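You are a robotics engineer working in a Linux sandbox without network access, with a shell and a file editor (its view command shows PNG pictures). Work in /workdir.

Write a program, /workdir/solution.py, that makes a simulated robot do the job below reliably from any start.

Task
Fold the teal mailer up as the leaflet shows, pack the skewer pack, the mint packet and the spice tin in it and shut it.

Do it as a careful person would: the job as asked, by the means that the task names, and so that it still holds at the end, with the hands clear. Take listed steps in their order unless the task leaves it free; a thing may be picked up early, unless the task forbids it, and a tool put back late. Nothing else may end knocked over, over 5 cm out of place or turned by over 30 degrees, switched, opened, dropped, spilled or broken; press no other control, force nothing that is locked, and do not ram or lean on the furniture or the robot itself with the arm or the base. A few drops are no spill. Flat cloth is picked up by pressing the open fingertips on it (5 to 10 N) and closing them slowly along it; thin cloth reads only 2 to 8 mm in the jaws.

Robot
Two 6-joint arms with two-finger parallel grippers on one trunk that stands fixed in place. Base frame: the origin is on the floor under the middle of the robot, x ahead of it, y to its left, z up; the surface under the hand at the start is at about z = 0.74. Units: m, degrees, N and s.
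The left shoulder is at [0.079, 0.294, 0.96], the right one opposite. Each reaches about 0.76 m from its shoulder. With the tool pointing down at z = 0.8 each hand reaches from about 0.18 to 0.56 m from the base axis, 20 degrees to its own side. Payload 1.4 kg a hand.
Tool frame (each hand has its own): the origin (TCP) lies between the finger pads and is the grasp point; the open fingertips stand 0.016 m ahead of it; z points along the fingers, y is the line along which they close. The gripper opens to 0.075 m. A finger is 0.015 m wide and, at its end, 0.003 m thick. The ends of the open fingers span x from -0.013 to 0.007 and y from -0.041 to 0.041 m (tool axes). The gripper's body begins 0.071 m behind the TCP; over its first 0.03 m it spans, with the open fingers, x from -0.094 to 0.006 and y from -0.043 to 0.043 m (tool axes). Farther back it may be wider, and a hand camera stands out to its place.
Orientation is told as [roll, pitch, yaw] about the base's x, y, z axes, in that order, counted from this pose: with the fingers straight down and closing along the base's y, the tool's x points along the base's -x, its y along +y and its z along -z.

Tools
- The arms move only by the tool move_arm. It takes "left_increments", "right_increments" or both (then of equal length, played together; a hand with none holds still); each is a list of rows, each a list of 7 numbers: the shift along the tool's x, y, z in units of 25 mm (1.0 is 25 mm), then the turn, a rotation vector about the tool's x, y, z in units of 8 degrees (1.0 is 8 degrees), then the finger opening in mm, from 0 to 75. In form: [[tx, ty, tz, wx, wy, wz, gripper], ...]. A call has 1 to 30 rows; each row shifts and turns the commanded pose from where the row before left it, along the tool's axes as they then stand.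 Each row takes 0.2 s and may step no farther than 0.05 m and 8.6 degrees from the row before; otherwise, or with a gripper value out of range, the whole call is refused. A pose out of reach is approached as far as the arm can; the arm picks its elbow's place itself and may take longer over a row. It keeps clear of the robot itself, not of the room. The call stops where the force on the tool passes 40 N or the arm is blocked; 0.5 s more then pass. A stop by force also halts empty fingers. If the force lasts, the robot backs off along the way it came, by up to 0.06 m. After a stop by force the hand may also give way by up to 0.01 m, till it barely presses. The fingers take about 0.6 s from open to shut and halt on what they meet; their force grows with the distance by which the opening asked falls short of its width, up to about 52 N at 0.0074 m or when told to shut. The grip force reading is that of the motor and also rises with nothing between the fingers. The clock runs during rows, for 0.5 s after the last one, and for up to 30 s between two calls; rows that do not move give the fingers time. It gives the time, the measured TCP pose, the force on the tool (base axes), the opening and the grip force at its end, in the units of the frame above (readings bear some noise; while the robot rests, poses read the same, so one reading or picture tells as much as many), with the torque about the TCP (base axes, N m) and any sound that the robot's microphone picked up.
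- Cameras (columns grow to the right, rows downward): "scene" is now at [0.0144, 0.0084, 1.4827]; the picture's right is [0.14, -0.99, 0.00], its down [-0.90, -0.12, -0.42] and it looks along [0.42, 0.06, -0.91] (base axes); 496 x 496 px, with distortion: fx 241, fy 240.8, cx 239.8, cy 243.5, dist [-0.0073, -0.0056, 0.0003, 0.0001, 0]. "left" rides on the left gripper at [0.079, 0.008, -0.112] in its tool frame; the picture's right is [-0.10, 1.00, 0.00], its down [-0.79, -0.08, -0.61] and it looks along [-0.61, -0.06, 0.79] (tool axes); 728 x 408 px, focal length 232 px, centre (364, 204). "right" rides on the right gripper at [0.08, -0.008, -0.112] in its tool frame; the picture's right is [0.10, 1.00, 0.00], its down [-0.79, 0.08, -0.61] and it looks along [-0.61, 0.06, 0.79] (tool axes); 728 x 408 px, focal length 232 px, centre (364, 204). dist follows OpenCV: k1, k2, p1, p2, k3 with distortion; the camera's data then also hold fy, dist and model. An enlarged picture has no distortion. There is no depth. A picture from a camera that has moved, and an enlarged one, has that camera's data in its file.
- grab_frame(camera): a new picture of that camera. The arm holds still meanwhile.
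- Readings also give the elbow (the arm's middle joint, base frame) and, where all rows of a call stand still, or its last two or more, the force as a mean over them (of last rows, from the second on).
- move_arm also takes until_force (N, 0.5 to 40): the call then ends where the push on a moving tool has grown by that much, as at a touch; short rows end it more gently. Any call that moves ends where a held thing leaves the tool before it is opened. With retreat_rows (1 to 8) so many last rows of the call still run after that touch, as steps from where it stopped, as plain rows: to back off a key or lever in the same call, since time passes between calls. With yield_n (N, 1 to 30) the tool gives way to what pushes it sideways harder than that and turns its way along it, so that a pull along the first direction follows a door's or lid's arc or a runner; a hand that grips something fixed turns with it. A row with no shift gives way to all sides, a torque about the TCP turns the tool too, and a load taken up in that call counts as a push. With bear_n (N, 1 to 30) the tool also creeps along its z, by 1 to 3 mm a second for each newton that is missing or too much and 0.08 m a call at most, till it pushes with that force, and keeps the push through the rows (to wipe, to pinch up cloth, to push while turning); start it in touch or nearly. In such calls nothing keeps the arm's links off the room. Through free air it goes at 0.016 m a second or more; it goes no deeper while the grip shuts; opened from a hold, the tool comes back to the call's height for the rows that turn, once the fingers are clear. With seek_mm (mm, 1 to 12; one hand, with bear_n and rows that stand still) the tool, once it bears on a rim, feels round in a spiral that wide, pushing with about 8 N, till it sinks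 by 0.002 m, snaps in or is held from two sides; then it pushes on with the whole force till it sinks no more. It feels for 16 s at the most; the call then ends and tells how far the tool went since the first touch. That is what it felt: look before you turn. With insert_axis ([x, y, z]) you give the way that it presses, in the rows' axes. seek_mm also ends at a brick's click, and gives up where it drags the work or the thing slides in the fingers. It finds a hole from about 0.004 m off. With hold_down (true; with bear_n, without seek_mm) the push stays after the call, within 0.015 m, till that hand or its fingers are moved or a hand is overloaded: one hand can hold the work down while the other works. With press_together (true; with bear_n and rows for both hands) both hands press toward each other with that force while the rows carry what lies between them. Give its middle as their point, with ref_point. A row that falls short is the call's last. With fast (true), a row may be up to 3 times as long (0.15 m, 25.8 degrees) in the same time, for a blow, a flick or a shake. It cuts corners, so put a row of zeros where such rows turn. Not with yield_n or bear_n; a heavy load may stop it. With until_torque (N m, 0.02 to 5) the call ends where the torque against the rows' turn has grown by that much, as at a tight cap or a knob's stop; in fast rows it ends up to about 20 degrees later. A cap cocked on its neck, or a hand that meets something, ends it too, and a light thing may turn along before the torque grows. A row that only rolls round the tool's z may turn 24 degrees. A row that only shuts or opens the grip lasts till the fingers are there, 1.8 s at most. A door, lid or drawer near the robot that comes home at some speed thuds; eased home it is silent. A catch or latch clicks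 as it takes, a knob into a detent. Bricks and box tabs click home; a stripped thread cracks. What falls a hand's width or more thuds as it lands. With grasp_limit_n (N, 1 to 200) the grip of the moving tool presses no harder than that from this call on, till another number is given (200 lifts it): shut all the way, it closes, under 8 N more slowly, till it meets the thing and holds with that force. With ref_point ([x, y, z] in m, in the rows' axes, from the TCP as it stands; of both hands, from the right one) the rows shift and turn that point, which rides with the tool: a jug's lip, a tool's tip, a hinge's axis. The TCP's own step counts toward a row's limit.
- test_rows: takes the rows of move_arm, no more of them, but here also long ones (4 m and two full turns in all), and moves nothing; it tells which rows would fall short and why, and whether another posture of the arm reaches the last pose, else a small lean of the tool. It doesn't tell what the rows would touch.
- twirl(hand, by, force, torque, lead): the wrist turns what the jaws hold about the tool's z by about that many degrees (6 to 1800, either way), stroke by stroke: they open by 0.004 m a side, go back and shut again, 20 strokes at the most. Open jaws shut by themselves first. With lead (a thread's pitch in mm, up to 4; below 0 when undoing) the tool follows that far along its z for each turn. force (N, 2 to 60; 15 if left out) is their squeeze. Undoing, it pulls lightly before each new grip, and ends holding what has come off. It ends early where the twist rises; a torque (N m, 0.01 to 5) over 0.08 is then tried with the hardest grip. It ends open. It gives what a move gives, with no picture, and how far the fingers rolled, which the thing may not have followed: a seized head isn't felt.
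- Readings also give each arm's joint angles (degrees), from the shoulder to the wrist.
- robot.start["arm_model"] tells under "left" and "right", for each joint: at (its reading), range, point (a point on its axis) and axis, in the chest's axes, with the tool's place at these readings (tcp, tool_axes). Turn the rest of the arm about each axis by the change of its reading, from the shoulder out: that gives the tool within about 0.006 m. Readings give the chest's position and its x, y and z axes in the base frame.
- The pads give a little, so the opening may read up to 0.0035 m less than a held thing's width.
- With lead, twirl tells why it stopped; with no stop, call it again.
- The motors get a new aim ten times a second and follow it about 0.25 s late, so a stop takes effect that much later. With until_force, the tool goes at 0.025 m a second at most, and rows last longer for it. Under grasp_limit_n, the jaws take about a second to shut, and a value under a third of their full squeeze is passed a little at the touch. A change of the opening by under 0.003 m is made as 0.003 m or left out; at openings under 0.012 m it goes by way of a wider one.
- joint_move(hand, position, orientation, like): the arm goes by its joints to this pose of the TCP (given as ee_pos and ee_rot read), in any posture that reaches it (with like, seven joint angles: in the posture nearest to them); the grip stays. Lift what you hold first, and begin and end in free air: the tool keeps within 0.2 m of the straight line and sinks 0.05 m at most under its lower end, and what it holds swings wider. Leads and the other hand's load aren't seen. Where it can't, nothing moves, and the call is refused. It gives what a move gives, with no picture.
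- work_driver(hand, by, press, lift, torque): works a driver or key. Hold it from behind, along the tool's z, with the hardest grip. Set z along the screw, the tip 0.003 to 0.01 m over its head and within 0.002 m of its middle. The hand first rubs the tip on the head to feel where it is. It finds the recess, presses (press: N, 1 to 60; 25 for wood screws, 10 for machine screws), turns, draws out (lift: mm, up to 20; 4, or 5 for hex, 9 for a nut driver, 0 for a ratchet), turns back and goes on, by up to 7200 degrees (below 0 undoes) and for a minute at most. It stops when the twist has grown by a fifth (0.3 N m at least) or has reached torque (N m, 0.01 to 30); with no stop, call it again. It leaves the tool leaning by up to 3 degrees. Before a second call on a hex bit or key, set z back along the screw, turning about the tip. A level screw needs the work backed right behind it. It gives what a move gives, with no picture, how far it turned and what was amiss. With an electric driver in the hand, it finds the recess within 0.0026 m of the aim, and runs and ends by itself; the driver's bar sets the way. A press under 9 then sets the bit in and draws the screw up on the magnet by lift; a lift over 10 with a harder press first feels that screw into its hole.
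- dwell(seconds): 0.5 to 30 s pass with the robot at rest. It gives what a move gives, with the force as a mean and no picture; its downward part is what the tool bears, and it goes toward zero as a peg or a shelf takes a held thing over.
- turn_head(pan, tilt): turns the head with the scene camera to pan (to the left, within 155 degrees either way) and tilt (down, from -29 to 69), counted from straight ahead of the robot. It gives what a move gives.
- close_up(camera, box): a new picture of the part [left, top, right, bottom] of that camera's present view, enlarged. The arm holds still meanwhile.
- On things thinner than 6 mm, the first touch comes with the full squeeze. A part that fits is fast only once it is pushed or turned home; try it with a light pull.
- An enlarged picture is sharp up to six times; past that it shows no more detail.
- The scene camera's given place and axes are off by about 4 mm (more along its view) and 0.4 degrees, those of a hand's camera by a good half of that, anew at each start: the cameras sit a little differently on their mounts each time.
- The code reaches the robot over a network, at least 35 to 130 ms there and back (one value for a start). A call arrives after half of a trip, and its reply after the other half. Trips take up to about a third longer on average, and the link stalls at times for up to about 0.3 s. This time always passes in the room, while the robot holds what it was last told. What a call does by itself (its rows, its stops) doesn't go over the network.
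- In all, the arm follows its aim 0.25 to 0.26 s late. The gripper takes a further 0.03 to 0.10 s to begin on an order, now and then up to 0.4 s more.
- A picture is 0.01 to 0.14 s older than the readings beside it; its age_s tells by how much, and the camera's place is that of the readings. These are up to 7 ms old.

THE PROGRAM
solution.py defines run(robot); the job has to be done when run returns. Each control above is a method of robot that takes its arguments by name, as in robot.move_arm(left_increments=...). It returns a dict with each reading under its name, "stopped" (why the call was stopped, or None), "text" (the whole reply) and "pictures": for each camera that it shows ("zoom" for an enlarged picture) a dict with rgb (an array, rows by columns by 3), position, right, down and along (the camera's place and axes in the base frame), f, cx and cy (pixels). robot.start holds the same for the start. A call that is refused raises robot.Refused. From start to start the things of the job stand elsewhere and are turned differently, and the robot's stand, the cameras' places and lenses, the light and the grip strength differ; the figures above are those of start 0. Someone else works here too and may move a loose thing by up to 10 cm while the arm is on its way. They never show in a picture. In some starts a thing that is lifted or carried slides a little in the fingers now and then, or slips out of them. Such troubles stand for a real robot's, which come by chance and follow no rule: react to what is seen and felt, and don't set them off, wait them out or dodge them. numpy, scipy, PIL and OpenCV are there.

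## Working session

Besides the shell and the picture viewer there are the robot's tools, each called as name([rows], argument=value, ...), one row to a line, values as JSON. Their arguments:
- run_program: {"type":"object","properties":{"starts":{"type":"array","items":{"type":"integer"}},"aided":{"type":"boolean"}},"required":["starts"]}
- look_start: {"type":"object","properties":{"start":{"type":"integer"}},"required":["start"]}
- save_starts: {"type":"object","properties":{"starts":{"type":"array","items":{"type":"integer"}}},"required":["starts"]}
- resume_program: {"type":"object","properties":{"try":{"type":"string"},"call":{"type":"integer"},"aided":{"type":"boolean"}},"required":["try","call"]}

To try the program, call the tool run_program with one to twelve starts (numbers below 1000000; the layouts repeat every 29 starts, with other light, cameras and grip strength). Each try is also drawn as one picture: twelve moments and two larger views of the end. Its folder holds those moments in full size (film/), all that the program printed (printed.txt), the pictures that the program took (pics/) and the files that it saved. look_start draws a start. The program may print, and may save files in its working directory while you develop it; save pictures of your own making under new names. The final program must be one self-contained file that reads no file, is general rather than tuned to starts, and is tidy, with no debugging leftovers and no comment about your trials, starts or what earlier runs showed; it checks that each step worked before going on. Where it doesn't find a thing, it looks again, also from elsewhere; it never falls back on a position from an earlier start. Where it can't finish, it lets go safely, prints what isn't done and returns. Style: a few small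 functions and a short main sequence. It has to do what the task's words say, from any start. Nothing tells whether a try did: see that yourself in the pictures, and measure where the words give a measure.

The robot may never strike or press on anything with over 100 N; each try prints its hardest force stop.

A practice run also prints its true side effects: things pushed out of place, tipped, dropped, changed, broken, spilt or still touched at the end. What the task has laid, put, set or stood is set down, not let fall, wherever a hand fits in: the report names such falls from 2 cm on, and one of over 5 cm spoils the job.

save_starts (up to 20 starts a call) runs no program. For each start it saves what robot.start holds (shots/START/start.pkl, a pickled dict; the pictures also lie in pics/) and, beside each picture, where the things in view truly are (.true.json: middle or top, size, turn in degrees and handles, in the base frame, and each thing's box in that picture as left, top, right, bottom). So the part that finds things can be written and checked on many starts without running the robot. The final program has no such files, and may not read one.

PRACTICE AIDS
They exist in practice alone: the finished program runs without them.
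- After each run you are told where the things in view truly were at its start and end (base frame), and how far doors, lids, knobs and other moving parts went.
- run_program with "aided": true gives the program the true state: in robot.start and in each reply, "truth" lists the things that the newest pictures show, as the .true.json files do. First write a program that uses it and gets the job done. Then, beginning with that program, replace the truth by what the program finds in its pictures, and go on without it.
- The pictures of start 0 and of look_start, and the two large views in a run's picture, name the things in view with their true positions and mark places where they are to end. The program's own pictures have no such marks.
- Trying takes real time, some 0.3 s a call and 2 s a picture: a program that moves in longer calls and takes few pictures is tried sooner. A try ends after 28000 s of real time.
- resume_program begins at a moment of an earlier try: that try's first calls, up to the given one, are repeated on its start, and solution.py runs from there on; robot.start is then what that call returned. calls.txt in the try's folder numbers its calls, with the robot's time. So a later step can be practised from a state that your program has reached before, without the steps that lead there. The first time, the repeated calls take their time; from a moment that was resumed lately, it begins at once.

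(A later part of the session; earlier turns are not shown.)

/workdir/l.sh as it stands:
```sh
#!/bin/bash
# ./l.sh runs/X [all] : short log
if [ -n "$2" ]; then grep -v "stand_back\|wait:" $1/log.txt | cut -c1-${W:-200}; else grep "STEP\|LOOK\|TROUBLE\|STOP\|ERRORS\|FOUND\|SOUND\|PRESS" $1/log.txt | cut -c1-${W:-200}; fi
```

View /workdir/runs/090_start18/film.png

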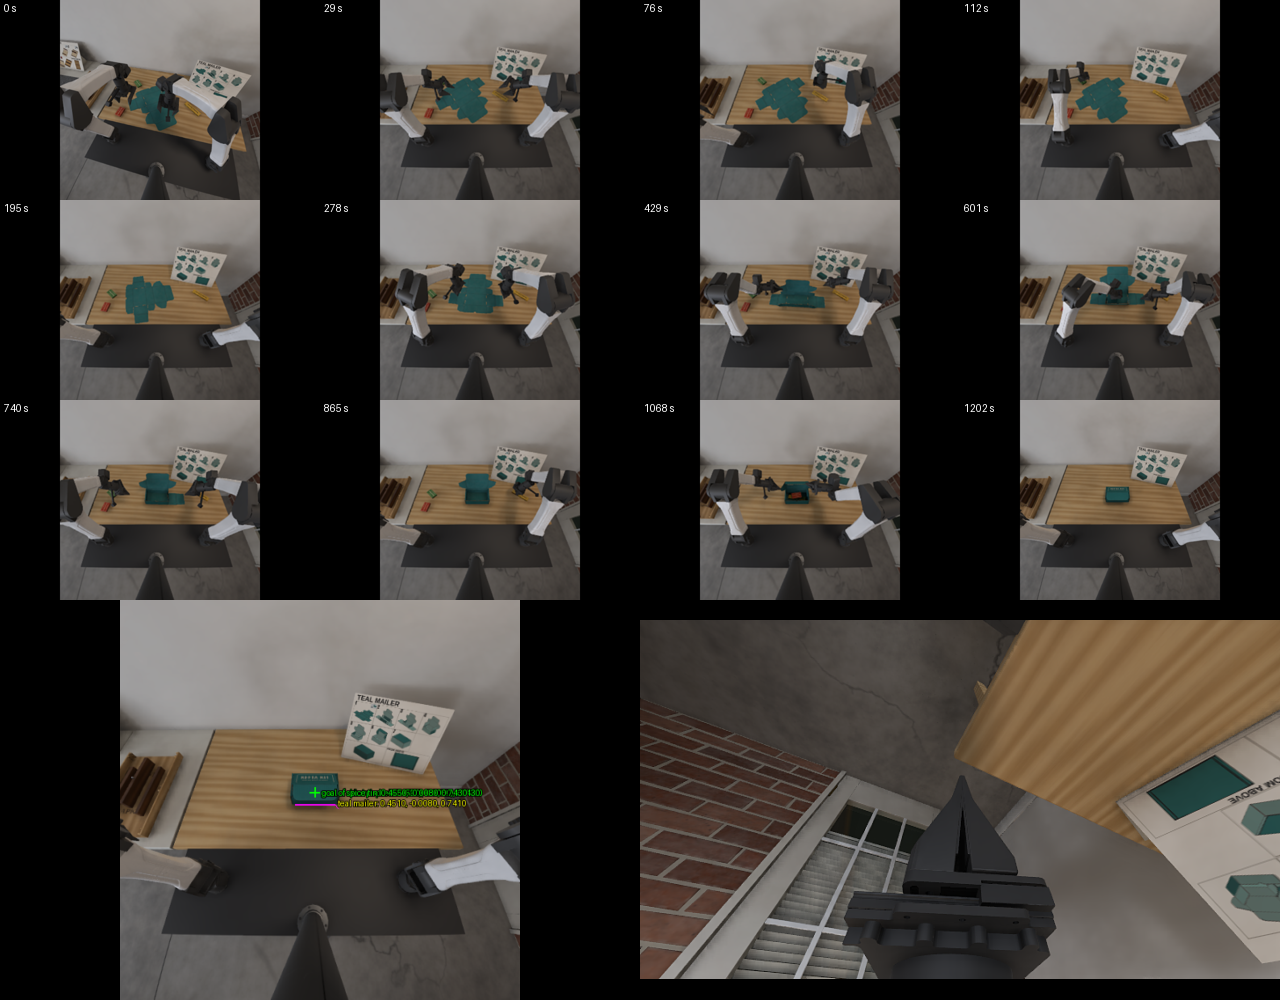

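```bash
cd /workdir; wc src/*; cat src/8_pack.py
```

```text
  131   495  3673 src/1_geometry.py
  258  1379 12589 src/2_arms.py
  150   847  7217 src/3_mailer.py
  240  1526 13014 src/4_vision.py
  119   623  5575 src/5_job.py
  199  1214  9334 src/6_prepare.py
  341  2168 15803 src/7_fold.py
  192  1044  8061 src/8_pack.py
   73   294  2683 src/9_run.py
 1703  9590 77949 total


# ---------------------------------------------------------------- packing and shutting

def gripping(point, heading, cant=0):
    """The pose that holds a flat thing by its long sides, canted about its length."""
    point = np.asarray(point, float)
    return hinged(point, np.radians(cant) * level(heading)) @ tool(point, *leaning(heading, 20, 0))


def bed_of(name):
    """The height in the mailer of what one of the goods is laid on."""
    return CARD + sum(GOODS[other][2] for other in list(GOODS)[:list(GOODS).index(name)])


def over_bed(job, arm, name, u, v, height):
    """The grip on one of the goods over the mailer, canted so that the wrist clears the lid."""
    return gripping(job.box.point((u, v, bed_of(name) + 5 + height)), job.box.place[2] - 81 * arm.side, 8 * arm.side)


def take(arm, name, pose, width):
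    arm.reach(shifted(pose, 22 * UP), width=width)
    arm.reach(pose, step=6)
    arm.grip(0, 20)
    arm.fetched = pose
    expect(abs(arm.opening - GOODS[name][1]) < 5, f'the fingers missed the {name}')


def set_down(job, arm, name):
    above, v = 96 - bed_of(name), -3.5 * arm.side  # a thing comes to lie a little toward the arm
    arm.reach(over_bed(job, arm, name, 0, v, 10), step=10)
    expect(abs(arm.opening - GOODS[name][1]) < 5, f'the {name} has slipped')
    arm.go(over_bed(job, arm, name, 0, v, -1), push=-UP, step=3)
    arm.fetched = None
    arm.grip(GOODS[name][1] + 9)
    arm.go(over_bed(job, arm, name, 0, v, above), over_bed(job, arm, name, -15, 230 * arm.side, above + 20), step=25)
    job.stand_back()


def lies_in_box(job, name):
    """The (u, v) and the heading with which one of the goods lies in the mailer, or None."""
    box = job.look()
    for place in find_good(job.zoom(box.corners('base'), 12), name, bed_of(name)):
        spot = box.local([*place[:2], TABLE])[:2]
        if (np.abs(spot) < [45, 70]).all():
            return np.array([*spot, place[2] - box.place[2]])


def fetch(job, name):
    """Carry one of the goods low over the table, then over a side wall into the mailer."""
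    arm = park(job, name, stencil([job.box.point([(-150, -180, 0), (-150, 180, 0), (150, 180, 0), (150, -180, 0)])]))
    place, above = job.goods[name], 96 - bed_of(name)
    natural = outward(arm, place)[1] - 15 * arm.side
    start = np.array([*place[:2], TABLE + 5, natural + wrapped(place[2] - natural, 180)])
    end = np.array([*job.box.point((-15, 225 * arm.side, 42)), job.box.place[2] - 81 * arm.side])
    pick, arm.width = gripping(start[:3], start[3]), 75
    arm.play(arm.swing(arm.solve(shifted(pick, 80 * UP), NEUTRAL)))
    take(arm, name, pick, 75)
    arm.go(*(gripping(row[:3], row[3]) for row in np.linspace(start + [0, 0, 34, 0], end, 4)), step=25, turn=6)
    expect(abs(arm.opening - GOODS[name][1]) < 5, f'the {name} has slipped')
    job.look()
    arm.go(*(over_bed(job, arm, name, u, v * arm.side, above) for u, v in ((-15, 205), (-8, 60), (0, 0))), step=25, turn=6)
    set_down(job, arm, name)


def regrasp(job, name, spot):
    """Take one of the goods up in the mailer, with the hand that it is turned for, and lay it in the middle."""
    arm = min(job.arms, key=lambda arm: abs(wrapped(spot[2] + 81 * arm.side, 180)))
    turn = np.radians(np.clip(wrapped(spot[2] + 81 * arm.side, 180), -12, 12))
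    pose, arm.width = over_bed(job, arm, name, *spot[:2], 1), min(GOODS[name][1] + 26, 73)
    arm.play(arm.swing(arm.solve(over_bed(job, arm, name, -15, 230 * arm.side, 110), NEUTRAL)))
    arm.go(over_bed(job, arm, name, *spot[:2], 96 - bed_of(name)))
    take(arm, name, hinged(carry(pose, TIP), turn * UP) @ pose, arm.width)
    set_down(job, arm, name)


def pack(job, name):
    """Lay one of the goods lengthwise in the middle of the mailer, on those before it."""
    job.stand_back()
    spot = lies_in_box(job, name)
    if (np.abs(job.box.place - HOME) > [25, 40, 8]).any():
        centre(job)
    if spot is None:
        fetch(job, name)
    else:
        regrasp(job, name, spot)


def check_packed(job, name):
    spot = lies_in_box(job, name)
    expect(spot is not None, f'the {name} is not in the mailer')
    job.goods.pop(name, None)
    job.unpacked = [other for other in job.unpacked if other != name]
    expect(abs(spot[0]) < 12 and abs(spot[1]) < min(85 - GOODS[name][0] / 2, 20), f'the {name} does not lie in the middle')


def tuck_grip(box, side):
    return box.pinching('tuck', (294, 62 * side), -108 * side, -side)


def take_tuck(job, arm):
    pose = tuck_grip(job.box, arm.side)
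    arm.go(drawn_back(pose, 75), width=36)
    arm.reach(drawn_back(pose, 40), pose, step=15)
    arm.pinch('tuck flap')


def fold_tuck(job):
    get_ready(job)
    box, arm = job.look({'lid': 4, 'tuck': 4}), job.right

    def aim(tuck, lid, down):
        return tuck_grip(box.bent({'tuck': tuck, 'lid': lid}), arm.side), 0, -down * UP

    take_tuck(job, arm)
    start = box.angles['tuck']
    arm.follow([(start, box.angles['lid'], 0), (start + 15, 4, 6), (104, 3, 6)], aim, [5, 2, 2], burst=6)
    job.wait(6)
    arm.follow([(104, 3, 6), (58, 1, 6)], aim, 6)
    arm.let_go(80, 36)


def check_tuck(job):
    expect(job.guess({'tuck': 14, 'lid': 4}, [(56,), (15,)]).angles['tuck'] > 45, 'the tuck flap has not stayed bent')


WING = [(-10, 188, -80, 62, -90, 0), (15, 188, -77, 61, -92, 3), (90, 188, -68, 60, -100, 4),
        (130, 188, -55, 58, -110, 3), (155, 188, -45, 60, -110, 3)]


def fold_wing(job, side):
    arm, holder = job.hands(side)
    get_ready(job)
    take_tuck(job, holder)
    holder.play(holder.stay(-6 * UP))
    job.look()
    push_flap(job, arm, ('wing', side), 134, WING)
    holder.let_go(80, 36)


def check_wing(job, side):
    box = job.guess({('wing', side): 14, 'lid': 4}, [(90,), (50,), (10,)])
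    expect(box.angles['wing', side] > 82, 'a wing has not stayed in')


def lead_tuck_in(job, arm):
    """Bring the lid over between the open fingers, with the tuck flap bent in to pass behind the front wall."""
    box = job.box

    def aim(lid, tuck, tilt, width, down):
        point = box.local(box.bent({'lid': lid, 'tuck': tuck}).point((294, 0, 0), 'tuck'))
        return box.hand(point, (0, tilt, -90), finger(width / 2)), width, -down * UP

    lid, tuck = max(0, box.angles['lid'] - 6), box.angles['tuck']
    keys = [(12, 105, 30, 52, 5), (26, 112, 10, 46, 5), (30, 118, 10, 36, 5), (45, 118, 22, 36, 3), (58, 118, 33, 36, 2), (67, 114, 40, 39, 2)]
    tilt = max(10, 50 - lid)
    keys = [(lid, tuck, tilt, 52, 0), (lid + 3, tuck + 10, tilt - 2, 52, 4), *(key for key in keys if key[0] > lid + 3)]
    start = aim(*keys[0])[0]
    arm.go(shifted(start, box.way([-30, -150, 30])), shifted(start, box.way([-20, 0, 30])), width=52)
    arm.reach(shifted(start, 8 * UP))
    arm.glide(keys, aim)


def shut_lid(job):
    get_ready(job)
    arm, box = job.right, job.look()

    def on_lid(lid, width):
        return box.hand(box.local(box.bent({'lid': lid}).point((226, 0, 0), 'lid')), (0, 30, -90), finger(-width / 2))

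    if box.angles['lid'] < 66:
        lead_tuck_in(job, arm)
    else:
        arm.go(shifted(on_lid(60, 48), box.way([0, -150, 30])), on_lid(60, 48), width=48)
    for lid, width, force in ((74, 48, 2), (80, 60, 3), (88, 66, 4), (90, 66, 8), (90, 66, 14)):
        arm.go(on_lid(lid, width), width=width, push=-force * UP, step=4)
    job.wait(10)
    arm.lift(90)


def check_lid(job):
    """From above, a lid ajar looks much like a shut one, so a hand's camera looks at it from the side."""
    job.stand_by()
    box, angles = job.box, np.arange(0, 106)
    job.right.reach(box.hand((-20, -190, 80), (80, 57, 0)), width=75)
    view = job.from_hand(job.right)
    edges = np.array([box.bent({'lid': angle}).point([(235, -80, 0), (235, 80, 0)], 'lid') for angle in angles])
    job.box = box.bent({'lid': angles[sample(view.teal, view.pixels(edges)).min(1).argmax()]})
    job.stand_by()
    job.stand_back()
    box = job.guess({'tuck': 8, 'lid': 1}, [(90,), (56,)])
    expect(box.angles['back'] + box.angles['lid'] > 175 and box.angles['tuck'] > 75, 'the lid is not shut')
```

```bash
cd /workdir; cat src/3_mailer.py src/9_run.py
```

```text
# ---------------------------------------------------------------- the mailer

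CARD = 3.0


class Panel:
    """A stiff part of the blank: its corners (u, v) when flat, and the crease on which it hangs from its parent."""

    def __init__(self, parent, crease, corners):
        self.parent, self.corners = parent, np.array(corners, float)
        self.pivot = np.array([*crease, CARD / 2])
        self.axis = np.cross([*np.sign(self.corners.mean(0) - crease) * (self.pivot[:2] != 0), 0], UP)
        self.rim, self.outward = outline(self.corners)
        normals = np.unique(self.outward.round(6), axis=0)
        self.sides = np.c_[normals, -(self.corners @ normals.T).max(0)]

    def covers(self, points):
        return (points[:, :2] @ self.sides[:, :2].T + self.sides[:, 2]).max(1) <= 0


def outline(corners, spacing=3.0):
    """Points along a convex polygon, and their outward normals."""
    points, normals = [], []
    for a, b in zip(corners, np.roll(corners, -1, 0)):
        length = np.linalg.norm(b - a)
        count = int(length / spacing) + 1
        normal = np.array([b[1] - a[1], a[0] - b[0]]) / length
        points += list(a + np.outer(np.arange(count) + 0.5, b - a) / count)
        normals += [normal * np.sign(normal @ (a - corners.mean(0)))] * count
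    return np.array(points), np.array(normals)


def lay_out_blank():
    def mirrored(half):
        return half + [(u, -v) for u, v in half[::-1]]

    panels = {
        'base': Panel('table', (61.5, 0), mirrored([(-61.5, 103), (61.5, 103)])),
        'front': Panel('base', (-61.5, 0), mirrored([(-131.5, 100), (-61.5, 100)])),
        'back': Panel('base', (61.5, 0), mirrored([(61.5, 100), (131.5, 100)])),
        'lid': Panel('back', (131.5, 0), mirrored([(131.5, 91.5), (252, 91.5)])),
        'tuck': Panel('lid', (252, 0), mirrored([(252, 87.5), (300, 87.5), (310, 83), (316, 76), (318, 67)]))}
    wing = [(135, 91.5), (138, 103), (142, 112), (149, 122), (160, 135), (175, 146.5), (187, 153.5), (224, 153.5), (247, 91.5)]
    for side in (1, -1):
        for name, parent, corners in (
                ('front ear', 'front', [(-64, 100), (-129.5, 100), (-128, 132), (-113, 157), (-64, 157)]),
                ('back ear', 'back', [(64, 100), (129.5, 100), (128, 132), (113, 157), (64, 157)]),
                ('wing', 'lid', wing),
                ('outer', 'base', [(-63, 103), (-63, 174), (63, 174), (63, 103)]),
                ('top', ('outer', side), [(-59, 174), (-59, 181), (59, 181), (59, 174)]),
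                ('inner', ('top', side), [(-58.5, 181), (-56, 249), (56, 249), (58.5, 181)])):
            panels[name, side] = Panel(parent, (0, side * corners[0][1]), [(u, side * v) for u, v in corners])
    for panel in panels.values():
        panel.creased = np.any([other.covers(panel.rim + panel.outward) for other in panels.values()], 0)
    base = panels['base']
    for mirror in product((1, -1), repeat=2):
        rim, outward = outline(np.array([(20, 93.5), (46, 93.5), (46, 99.5), (20, 99.5)]) * mirror)  # a slot
        base.rim, base.outward = np.r_[base.rim, rim], np.r_[base.outward, -outward]
        base.creased = np.r_[base.creased, np.zeros(len(rim), bool)]
    return panels


PANELS = lay_out_blank()


def both(name, value):
    return {(name, 1): value, (name, -1): value}


class Mailer:
    """Where the mailer stands (x, y, heading of u) and how far each panel is folded."""

    def __init__(self, place, angles=None):
        self.place, self.angles = np.array(place, float), angles or dict.fromkeys(PANELS, 0.0)
        self.frames = {'table': frame([*place[:2], TABLE], turning(np.radians(place[2]) * UP))}

    def bent(self, angles):
        return Mailer(self.place, {**self.angles, **angles})

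    def moved(self, place):
        return Mailer(place, self.angles)

    def frame(self, name):
        if name not in self.frames:
            panel = PANELS[name]
            self.frames[name] = self.frame(panel.parent) @ hinged(panel.pivot, np.radians(self.angles[name]) * panel.axis)
        return self.frames[name]

    def point(self, point, name='table'):
        """A point of the flat blank, as the named panel carries it."""
        return carry(self.frame(name), point)

    def way(self, direction, name='table'):
        return self.frame(name)[:3, :3] @ np.array(direction, float)

    def local(self, point):
        return seen_from(self.frames['table'], point)

    def tool(self, point, along, camera, tip=TIP, name='table'):
        return self.frame(name) @ tool(np.array(point, float), along, camera, tip)

    def hand(self, point, lean, tip=TIP):
        return self.tool(point, *leaning(*lean), tip)

    def pinching(self, name, point, heading, side=-1):
        """The pose with the fingertips on both faces of a panel; `heading` is the fingers' way in the flat blank."""
        return self.tool((*point, CARD / 2), level(heading), level(heading + 90 * side), name=name)

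    def behind(self, name, point, lean, gap):
        """The pose with the shut fingertips `gap` off a point of a panel's outer face."""
        axes = self.hand(NONE, lean)[:3, :3]
        thickness = np.abs(self.way(UP, name) @ axes) @ [6, 3, 0]
        return tool(self.point((*point, -gap - thickness), name), axes[:, 2], axes[:, 0])

    def astride(self, side, point, tilt, lean, tip=TIP):
        """The pose with the jaws across a side wall; the fingers `tilt` toward the base and `lean` toward the lid."""
        inward, ahead = np.array([0, -side * sin(tilt), -cos(tilt)]), level(0)
        return self.tool(point, cos(lean) * inward + sin(lean) * ahead, sin(lean) * inward - cos(lean) * ahead, tip)

    def corners(self, name):
        flat = PANELS[name].corners
        return self.point(np.c_[flat, np.full(len(flat), CARD / 2)], name)

    def first_hit(self, eye, points):
        """How far along the way from the eye to each point the first panel lies (1 at the point)."""
        first = np.full(len(points), np.inf)
        for name, panel in PANELS.items():
            start, ends = seen_from(self.frame(name), eye), seen_from(self.frame(name), points)
            share = (start[2] - CARD / 2) / (start[2] - ends[:, 2] + 1e-9)
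            hit = panel.covers(start + share[:, None] * (ends - start)) & (share > 0)
            first[hit] = np.minimum(first, share)[hit]
        return first

    def rims(self, eye, inset=0.0, along=0.0):
        """Points along the panels' rims, on the faces that look toward the eye."""
        points = []
        for name, panel in PANELS.items():
            face = CARD * (seen_from(self.frame(name), eye)[2] > CARD / 2)
            rim = panel.rim + panel.outward @ [[-inset, along], [-along, -inset]]
            points.append(self.point(np.c_[rim, np.full(len(rim), face)], name))
        return np.vstack(points)

    def rims_in_sight(self, eye):
        """Which rim points show: cut edges that nothing hides, and creases against the table."""
        creased = np.concatenate([panel.creased for panel in PANELS.values()])
        shown = self.first_hit(eye, self.rims(eye, 1.0)) > 0.996
        shown[creased & shown] = np.isinf(self.first_hit(eye, self.rims(eye, -4.0)[creased & shown]))
        return shown



# ---------------------------------------------------------------- the job

def for_both_sides(what, act, check):
    return [(what.format(word), partial(act, side=side), partial(check, side=side)) for word, side in (('left', 1), ('right', -1))]


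STEPS = [('find the blank', survey, None),
         ('calibrate the arms', calibrate_arms, None),
         ('make room', make_room, None),
         ('fold the front wall', fold_front_wall, check_front_wall),
         ('fold the back wall', fold_back_wall, check_back_wall),
         ('centre the mailer', centre, None),
         *for_both_sides('fold the {} ears', fold_ears, check_ears),
         ('square the walls up', square_up, check_square),
         *for_both_sides('lock the {} wall', fold_side_wall, check_side_wall),
         *((f'pack the {name}', partial(pack, name=name), partial(check_packed, name=name)) for name in GOODS),
         ('fold the tuck flap', fold_tuck, check_tuck),
         *for_both_sides('fold the {} wing', fold_wing, check_wing),
         ('shut the lid', shut_lid, check_lid)]
TRIES = 5


def put_back(arm):
    """Set what a hand still carries down where it was taken."""
    pose, arm.fetched = arm.fetched, None
    if pose is not None and arm.opening > 20:
        arm.go(*(shifted(stage, (TABLE + 120 - stage[2, 3]) * UP) for stage in (arm.goal, pose)), step=25, turn=6)
        arm.press(pose, 1)


def retreat(job):
    """Let go of whatever the hands touch and take them away, last the one that holds the mailer down."""
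    for arm in sorted(job.arms, key=lambda arm: -arm.push[2] * (arm.width == 0)):
        with suppress(Trouble):
            put_back(arm)
        with suppress(Trouble):
            arm.ease()
            arm.grip(min(75, arm.opening + 14))
            arm.go(drawn_back(arm.goal, 40), step=20)
        with suppress(Trouble):
            arm.lift(70)
    with suppress(Trouble):
        job.stand_back()


def attempt(job, action):
    try:
        action(job)
        return True
    except Trouble as trouble:
        print(trouble)
        retreat(job)
        return False


def carry_out(job, act, check):
    """Try a step until it is done. Where it has a check, that alone tells, and what it sees guides the next try."""
    for _ in range(TRIES):
        acted = attempt(job, act)
        if attempt(job, check) if check else acted:
            return True
    return False


def run(robot):
    job = Job(robot)
    for number, (_, act, check) in enumerate(STEPS):
        if not carry_out(job, act, check):
            print('Not done:', ', '.join(step[0] for step in STEPS[number:]))
            return
    print('The mailer is folded, packed and shut.')
```

```bash
cd /workdir; cat src/2_arms.py src/5_job.py
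```

```text
# ---------------------------------------------------------------- arms

JOINTS = [0, 1, 3, 4, 5, 6]
FRICTION = np.radians([[0.32, 1.0, 0.65, 1.2, 0.9, 0.9], [-0.52, -1.2, -1.15, -1.0, -1.1, -1.2]])  # lag, either way
STIFFNESS = np.array([80e3, 80e3, 80e3, 10e3, 10e3, 10e3])  # N mm a radian
NEUTRAL = np.radians([0, 10, 90, 70, 90, 0])


class Arm:
    """One soft arm. It truly stands off its readings by `errors` (six joint angles and a shift). It is led by its
    joints: the order runs ahead of the aim by the joints' friction and by the give that makes the wanted push.

    A route is a list of (joints, opening, push)."""

    def __init__(self, rig, name):
        self.rig, self.name, self.side = rig, name, 1 if name == 'left' else -1
        model, chest = rig.reply['arm_model'][name], 1000 * np.array(rig.reply['chest position'])
        self.zero, self.limits = np.radians(model['at'])[JOINTS], np.radians(model['range'])[JOINTS].T
        self.pivots = 1000 * np.array(model['point'])[JOINTS] + chest
        self.axes = np.array([axis / np.linalg.norm(axis) for axis in np.array(model['axis'])[JOINTS]])
        self.tool = frame(1000 * np.array(model['tcp']) + chest, turning(turn_of(np.array(model['tool_axes']).T)))
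        self.errors, self.friction, self.width = np.zeros(9), FRICTION.copy(), self.opening
        self.mount, self.fetched = None, None  # the camera's pose on the hand; where the thing in the hand was taken
        self.reset(rig.reply)

    def reset(self, reply):
        axes = Rotation.from_euler('xyz', reply[self.name + '_ee_rot'], degrees=True).as_matrix() * [-1, 1, -1]
        self.order = frame(1000 * np.array(reply[self.name + '_ee_pos']), axes)
        self.aim, self.sent, self.push = self.joints, self.joints, NONE
        self.drift, self.extra = np.zeros(6), np.zeros(6)

    @property
    def joints(self):
        return np.radians(self.rig.reply[self.name + '_joint angles'])[JOINTS]

    @property
    def opening(self):
        return 1000 * self.rig.reply[self.name + '_width']

    @property
    def pose(self):
        return self.truly(self.joints, self.errors)

    @property
    def goal(self):
        return self.truly(self.aim, self.errors)

    def bounds(self, margin):
        """The joints' ranges, which both the readings and the true angles have to keep."""
        return np.array([np.maximum(self.limits[0], self.limits[0] - self.errors[:6]) + np.radians(margin),
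                         np.minimum(self.limits[1], self.limits[1] - self.errors[:6]) - np.radians(margin)])

    def off(self, joints):
        """How far the fingertips are from where these joints would put them."""
        return np.linalg.norm(carry(self.pose, TIP) - carry(self.truly(joints, self.errors), TIP))

    def truly(self, joints, errors):
        return shifted(self.forward(joints + errors[:6])[0], errors[6:])

    def forward(self, joints, point=NONE):
        """The tool's pose, and the Jacobian of one of its points."""
        link, axes, pivots = np.eye(4), [], []
        for axis, pivot, angle in zip(self.axes, self.pivots, joints - self.zero):
            axes.append(link[:3, :3] @ axis)
            pivots.append(carry(link, pivot))
            link = link @ hinged(pivot, axis * angle)
        pose = link @ self.tool
        return pose, np.hstack([np.cross(axes, carry(pose, point) - pivots), axes]).T

    def solve(self, pose, joints, slack=25):
        """Joints that put the fingertips where `pose` has them, with the hand turned at most `slack` off it."""
        low, high = self.bounds(3)
        joints, weight = np.clip(joints, low, high), np.array([1, 1, 1, 10, 10, 10])
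        for damping in np.r_[np.full(25, 0.1), np.geomspace(0.1, 3000, 35)]:
            now, jacobian = self.forward(joints + self.errors[:6], TIP)
            miss = np.r_[carry(pose, TIP) - carry(now, TIP) - self.errors[6:], turn_of(pose[:3, :3] @ now[:3, :3].T)]
            jacobian *= weight[:, None]
            for _ in range(2):
                step = np.linalg.solve(jacobian.T @ jacobian + damping * np.eye(6), jacobian.T @ (miss * weight))
                jacobian[:, ((joints <= low) & (step < 0)) | ((joints >= high) & (step > 0))] = 0
            if np.abs(step).max() < 1e-4:
                break
            joints = np.clip(joints + step * min(1, 0.2 / np.abs(step).max()), low, high)
        expect(np.linalg.norm(miss[:3]) < 1 and np.linalg.norm(miss[3:]) < np.radians(slack), 'a pose is out of reach')
        return joints

    def rows(self, joints, width, push):
        """Take up a new aim; gives the pose to order for it."""
        self.drift = np.clip(self.drift + (joints - self.aim) / np.radians(0.05), -1, 1)
        self.aim, self.width, self.push = joints, width, push
        lead = np.where(self.drift > 0, self.friction[0], -self.friction[1]) * self.drift
        give = self.forward(joints)[1][:3].T @ push / STIFFNESS
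        self.sent = np.clip(joints + lead + give + self.extra, *self.bounds(0.75))
        return self.forward(self.sent)[0]

    def route(self, *poses, width=None, push=NONE, step=40, turn=8):
        last, joints, route = self.goal, self.aim, []
        self.extra = np.zeros(6)
        for pose in poses:
            for between in line(last, pose, step, turn):
                joints = self.solve(between, joints)
                route.append((joints, self.width if width is None else width, push))
            last = pose
        return route

    def swing(self, joints):
        """A route by the joints, for long ways through free air."""
        self.extra = np.zeros(6)
        count = int(np.abs(joints - self.aim).max() / 0.12) + 2
        return [(between, self.width, NONE) for between in np.linspace(self.aim, joints, count)[1:]]

    def stay(self, push=None, width=None, rows=1):
        """A route that only changes the push or the opening."""
        return [(self.aim, self.width if width is None else width, self.push if push is None else push)] * rows

    def play(self, route):
        self.rig.play({self: route})

    def go(self, *poses, **how):
        self.play(self.route(*poses, **how))

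    def reach(self, *poses, step=25, **how):
        """Go, and work off what friction leaves of the way."""
        before = self.joints
        self.go(*poses, step=step, turn=6, **how)
        for correction in range(7):
            short, moved, before = self.aim - self.joints, self.joints - before, self.joints
            for j in np.flatnonzero((np.abs(self.drift) == 1) & (np.maximum(moved * self.drift, short * self.drift) > 0.002)):
                way = int(self.drift[j] < 0)
                self.friction[way, j] = FRICTION[way, j] + np.clip(self.sent[j] - before[j] - FRICTION[way, j], -0.025, 0.025)
            shift, vector = step_between(self.pose, self.goal)
            if np.linalg.norm(shift) < 1.2 + 0.3 * correction and np.linalg.norm(vector) < 0.014 + 0.003 * correction:
                break
            self.drift = np.where(np.abs(short) > 0.0015, np.sign(short), self.drift)
            self.play(self.stay())

    def lean_in(self, gain):
        self.extra = np.clip(self.extra + gain * (self.aim - self.joints), -0.1, 0.1)

    def insist(self, times=3, gain=0.9, rows=1):
        """Lean harder where a load keeps the hand from its aim."""
        for _ in range(times):
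            self.lean_in(gain)
            self.play(self.stay(rows=rows))

    def press(self, pose, force, gap=14):
        """Come down gently on a pose, and bear on it."""
        self.reach(shifted(pose, gap * UP), step=20)
        self.play(self.route(pose, step=4) + [(self.solve(pose, self.aim), self.width, -n * UP) for n in (1, 2, 3, force)])

    def ease(self):
        self.extra = np.zeros(6)
        self.play(self.stay(self.push / 2) + self.stay(NONE))

    def lift(self, height=100):
        self.ease()
        self.go(shifted(self.goal, height * UP))

    def pinch(self, what, push=NONE):
        self.play(self.stay(push, 0, rows=4))
        expect(1 < self.opening < 10, f'the fingers missed the {what}')

    def grip(self, width, limit=200):
        self.width = width
        self.rig.in_place('move_arm', grasp_limit_n=limit, **{self.name + '_increments': [[0] * 6 + [width]] * 3})

    def let_go(self, back=60, width=40):
        self.ease()
        self.play(self.stay(width=width, rows=2))
        self.go(drawn_back(self.goal, back), step=20)

    def follow(self, keys, aim, steps, burst=30, gain=0):
        """Move through key rows of numbers; aim(*row) gives (pose, opening, push) for any row between them."""
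        route, joints, keys = [], self.aim, np.array(keys, float)
        for a, b in zip(keys, keys[1:]):
            for row in np.linspace(a, b, int((np.abs(b - a) / steps).max()) + 2)[1:]:
                pose, width, push = aim(*row)
                joints = self.solve(pose, joints)
                route.append((joints, width, push))
        self.extra = np.zeros(6)
        for i in range(0, len(route), burst):
            self.play(route[i:i + burst])
            self.lean_in(gain)

    def glide(self, keys, aim):
        """Follow the keys in six rows from each to the next."""
        for pair in zip(keys, keys[1:]):
            self.follow(pair, aim, np.abs(np.subtract(*pair)) / 5.5 + 1e-3)


class Rig:
    """Both arms, and the robot's latest reply."""

    def __init__(self, robot):
        self.robot, self.reply, self.clicks = robot, robot.start, 0
        self.left, self.right = self.arms = Arm(self, 'left'), Arm(self, 'right')

    def hands(self, side):
        """The hand of that side, and the other one."""
        return self.arms[::side]

    def call(self, control, **arguments):
        try:
            reply = getattr(self.robot, control)(**arguments)
        except self.robot.Refused as refusal:
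            raise Trouble(f'{control} was refused: {refusal}') from refusal
        self.clicks += str(reply.get('heard')).count('click')
        return reply

    def move(self, control, **arguments):
        self.reply = self.call(control, **arguments)
        return self.reply

    def in_place(self, control, **arguments):
        if self.move(control, **arguments)['stopped']:
            self.relax()

    def wait(self, seconds):
        self.in_place('dwell', seconds=seconds)

    def play(self, routes, patience=3):
        """Play routes of one or both arms together. They go on after a stop that leaves them on their course."""
        rows, source = {arm: [] for arm in routes}, []
        for i in range(max(map(len, routes.values()))):
            orders = {arm: arm.rows(*route[min(i, len(route) - 1)]) for arm, route in routes.items()}
            count = max(len(line(arm.order, order, 48, 8.4)) for arm, order in orders.items())
            source += [i] * count
            for arm, order in orders.items():
                for pose in line(arm.order, order, 48, 8.4, count):
                    shift, vector = step_between(arm.order, pose)
                    rows[arm].append([*(shift / 25).tolist(), *(np.degrees(vector) / 8).tolist(), min(float(arm.width), 75.0)])
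                    arm.order = pose
        for first in range(0, len(source), 30):
            reply = self.move('move_arm', **{arm.name + '_increments': rows[arm][first:first + 30] for arm in rows})
            stop = reply['stopped'] or ', '.join(key for key in reply if 'reach' in key)
            if stop:
                self.relax(routes)
                row = re.search(r'row (\d+)', stop)
                done = source[min(first + (int(row[1]) if row else 30), len(source)) - 1]
                rest = {arm: route[done:] or route[-1:] for arm, route in routes.items()}
                jolted = 'force' in stop and all(arm.off(route[0][0]) < 25 for arm, route in rest.items())
                expect(patience and (jolted or 'left the tool' in stop), f'the arm stopped: {stop}')
                self.play(rest, patience - 1)
                return

    def relax(self, stopped=()):
        """Order both arms to where they are; one that only held something down then bears on it again."""
        holding = {arm: arm.stay() for arm in self.arms if arm not in stopped and arm.push.any()}
        for arm in self.arms:
            reply = self.reply
            with suppress(Trouble):
                self.move('joint_move', hand=arm.name, position=reply[arm.name + '_ee_pos'],
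                          orientation=reply[arm.name + '_ee_rot'], like=reply[arm.name + '_joint angles'])
            arm.reset(reply)
        if holding:
            self.play(holding)



# ---------------------------------------------------------------- looking

LOOKS = [((300, 170, 200), (-20, 5, 0)), ((420, 150, 140), (-60, 25, 30)), ((410, 150, 140), (-90, 15, 0)),
         ((450, 220, 140), (0, 35, 0)), ((500, 150, 140), (-45, 45, -60)), ((420, 190, 140), (-65, 50, -90)),
         ((340, 150, 140), (-85, 50, -60)), ((430, 240, 110), (-90, 8, -90)), ((320, 190, 160), (-20, 15, -70)),
         ((330, 200, 140), (-40, 10, 75)), ((540, 200, 150), (-30, 40, 0)), ((480, 130, 110), (-80, 44, -20))]


class Job(Rig):
    """The rig, and what it has last seen of the table, the mailer and the goods."""

    def __init__(self, robot):
        super().__init__(robot)
        self.box, self.goods, self.unpacked = None, {}, list(GOODS)
        self.scene, self.eye, self.table, self.edge = None, None, None, None

    def picture(self, camera):
        return View(self.call('grab_frame', camera=camera)['pictures'][camera])

    def zoom(self, points, margin):
        """A close-up of the scene round some points, with a margin in pixels."""
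        pixels = self.scene.pixels(np.reshape(points, (-1, 3)))
        window = np.clip([pixels.min(0) - margin, pixels.max(0) + margin], 0, self.scene.size).astype(int)
        view = View(self.call('close_up', camera='scene', box=window.ravel().tolist())['pictures']['zoom'])
        view.camera = view.camera @ self.eye
        return view

    def overview(self):
        return self.zoom([(x, y, TABLE) for x in (200, 800) for y in (-620, 620)], 0)

    def close_view(self):
        return self.zoom(np.vstack([self.box.corners(name) for name in PANELS]), 15)

    def look(self, loose=(), guesses=({},)):
        """Find the mailer anew. Panels may be `loose` by so many degrees about their angles in the best of the guesses."""
        loose = {**{name: 2 for name, angle in self.box.angles.items() if angle}, **dict(loose)}
        for attempt in range(4):
            view, before = self.overview() if attempt == 2 else self.close_view(), self.box
            turns = range(-30, 31, 6) if attempt < 2 else range(0, 360, 6)
            self.box = max((find_mailer(view, before.bent(guess), loose, turns) for guess in guesses), key=partial(likeness, view))
            if np.linalg.norm(self.box.place[:2] - before.place[:2]) < 30 and share_seen(view, self.box) > 0.35:
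                return self.box
        raise Trouble('the mailer is not to be made out')

    def guess(self, loose, states):
        """Look, trying rows of angles for the loose panels."""
        return self.look(loose, [dict(zip(loose, state)) for state in states])

    def stand_back(self):
        """Swing both arms out of the scene camera's sight."""
        self.play({arm: arm.swing(np.radians([-68, 5, 100, 75, 90, 0])) for arm in self.arms})

    def stand_by(self):
        """Both hands to their waiting places beside the mailer."""
        self.play({arm: arm.route(self.box.hand((-40, 215 * arm.side, 140), sided(arm.side, -60, 42, -75)), width=0) for arm in self.arms})

    def find(self, name):
        """Where one of the goods lies on the table: seen close, else in the whole scene, else by a hand's camera."""
        def views():
            if name in self.goods:
                yield self.zoom([*self.goods[name][:2], TABLE], 50)
            yield self.overview()
            self.stand_back()
            yield self.overview()
            for arm in self.arms:
                arm.go(tool(np.array([330, 380 * arm.side, 960]), *leaning(0, 0, 0)))
                yield self.from_hand(arm)
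                self.stand_back()

        table = cv2.dilate(np.uint8(self.table), np.ones((21, 21)))
        for view in views():
            for place in find_good(view, name):
                if (table & stencil([outline_of(name, place)])).any():
                    self.goods[name] = place
                    return place
        self.goods.pop(name, None)
        raise Trouble(f'the {name} is not to be found')

    def from_hand(self, arm):
        self.wait(0.5)
        view = self.picture(arm.name)
        view.camera = arm.pose @ arm.mount
        return view


def survey(job):
    """Find the flat blank and the table, and with the blank's known size the scene camera's true distance."""
    job.call('turn_head', pan=0, tilt=61)
    job.stand_back()
    job.scene, job.eye = job.picture('scene'), np.eye(4)
    job.box = find_mailer(job.overview(), Mailer([450, 0, 0]), {}, range(0, 360, 6))
    job.look()
    view = job.close_view()
    given = view.camera

    def state(numbers):
        view.camera = given @ nudge([0, 0, numbers[3], 0, 0, 0])
        return job.box.moved(numbers[:3])

    numbers = align(view, state, [*job.box.place, 0], [5, 5, 1, 6], (3, 2, 2))[0]
    job.box, job.eye = state(numbers), np.linalg.inv(given) @ view.camera
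    job.table, job.edge = table_top(job.overview(), job.box)


def calibrate_arms(job):
    """Look at the blank with both hands' cameras from many poses, to learn where the hands truly are."""
    box, shots = job.look(), {arm: [] for arm in job.arms}
    for (x, y, height), lean in LOOKS:
        job.play({arm: arm.route(tool(np.array([x, arm.side * y, TABLE + height]), *leaning(*sided(arm.side, *lean))), width=75)
                  for arm in job.arms})
        job.wait(1)
        for arm in job.arms:
            shots[arm].append((arm.joints, job.picture(arm.name)))
    job.stand_back()
    expect(np.abs(job.look().place - box.place).max() < 2, 'the blank has been moved')
    for arm in job.arms:
        calibrate(arm, box, shots[arm])
```

```bash
cd /workdir; cat sl.sh; for s in 5 9 10 12 18 19 21 23 26 27 28; do echo "== $s $(grep -a 'STEP 17' runs/090_start$s/log.txt | head -3 | tr '\n' ' ')"; done; ls runs/090_start18; ls runs/090_start18/pics | tail -8
```

```text
#!/bin/bash
# ./sl.sh runs/X from_time to_time : compact log slice
./l.sh $1 all | awk -v a=$2 -v b=$3 '{t=$1+0; if(t>0)T=t; if(T>=a&&T<=b)print}' | grep -v "reach:263\|relax:\|retreat" | sed -E 's/^ +//; s/:[0-9]+<[a-zA-Z_]+:[0-9]+//; s/STOP stopped in (row [0-9]+) \([a-z]+ hand\): (.{22}).*/STOP \2/' | cut -c1-${W:-135}
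== 5 1202 STEP 17 shut the lid 
== 9 996 STEP 17 shut the lid 
== 10 1012 STEP 17 shut the lid 
== 12 1066 STEP 17 shut the lid 
== 18 1136 STEP 17 shut the lid 
== 19 1067 STEP 17 shut the lid 
== 21 1015 STEP 17 shut the lid 
== 23 1063 STEP 17 shut the lid 
== 26 1009 STEP 17 shut the lid 
== 27 1009 STEP 17 shut the lid 
== 28 991 STEP 17 shut the lid 
calls.txt
ck_1.pkl
ck_10.pkl
ck_11.pkl
ck_12.pkl
ck_13.pkl
ck_14.pkl
ck_15.pkl
ck_16.pkl
ck_17.pkl
ck_2.pkl
ck_3.pkl
ck_4.pkl
ck_5.pkl
ck_6.pkl
ck_7.pkl
ck_8.pkl
ck_9.pkl
film
film.png
log.txt
look_0390.pkl
look_0407.pkl
look_0449.pkl
look_0459.pkl
look_0474.pkl
look_0535.pkl
look_0548.pkl
look_0607.pkl
look_0639.pkl
look_0653.pkl
look_0736.pkl
look_0750.pkl
look_0838.pkl
look_0846.pkl
look_0885.pkl
look_0899.pkl
look_0916.pkl
look_0935.pkl
look_0936.pkl
look_0952.pkl
look_0972.pkl
look_0974.pkl
look_0988.pkl
look_1005.pkl
look_1008.pkl
look_1038.pkl
look_1057.pkl
look_1090.pkl
look_1106.pkl
look_1136.pkl
look_1142.pkl
look_1202.pkl
pics
printed.txt
solution.py
802_zoom.json
802_zoom.png
804_zoom.json
804_zoom.png
834_right.json
834_right.png
837_zoom.json
837_zoom.png
```

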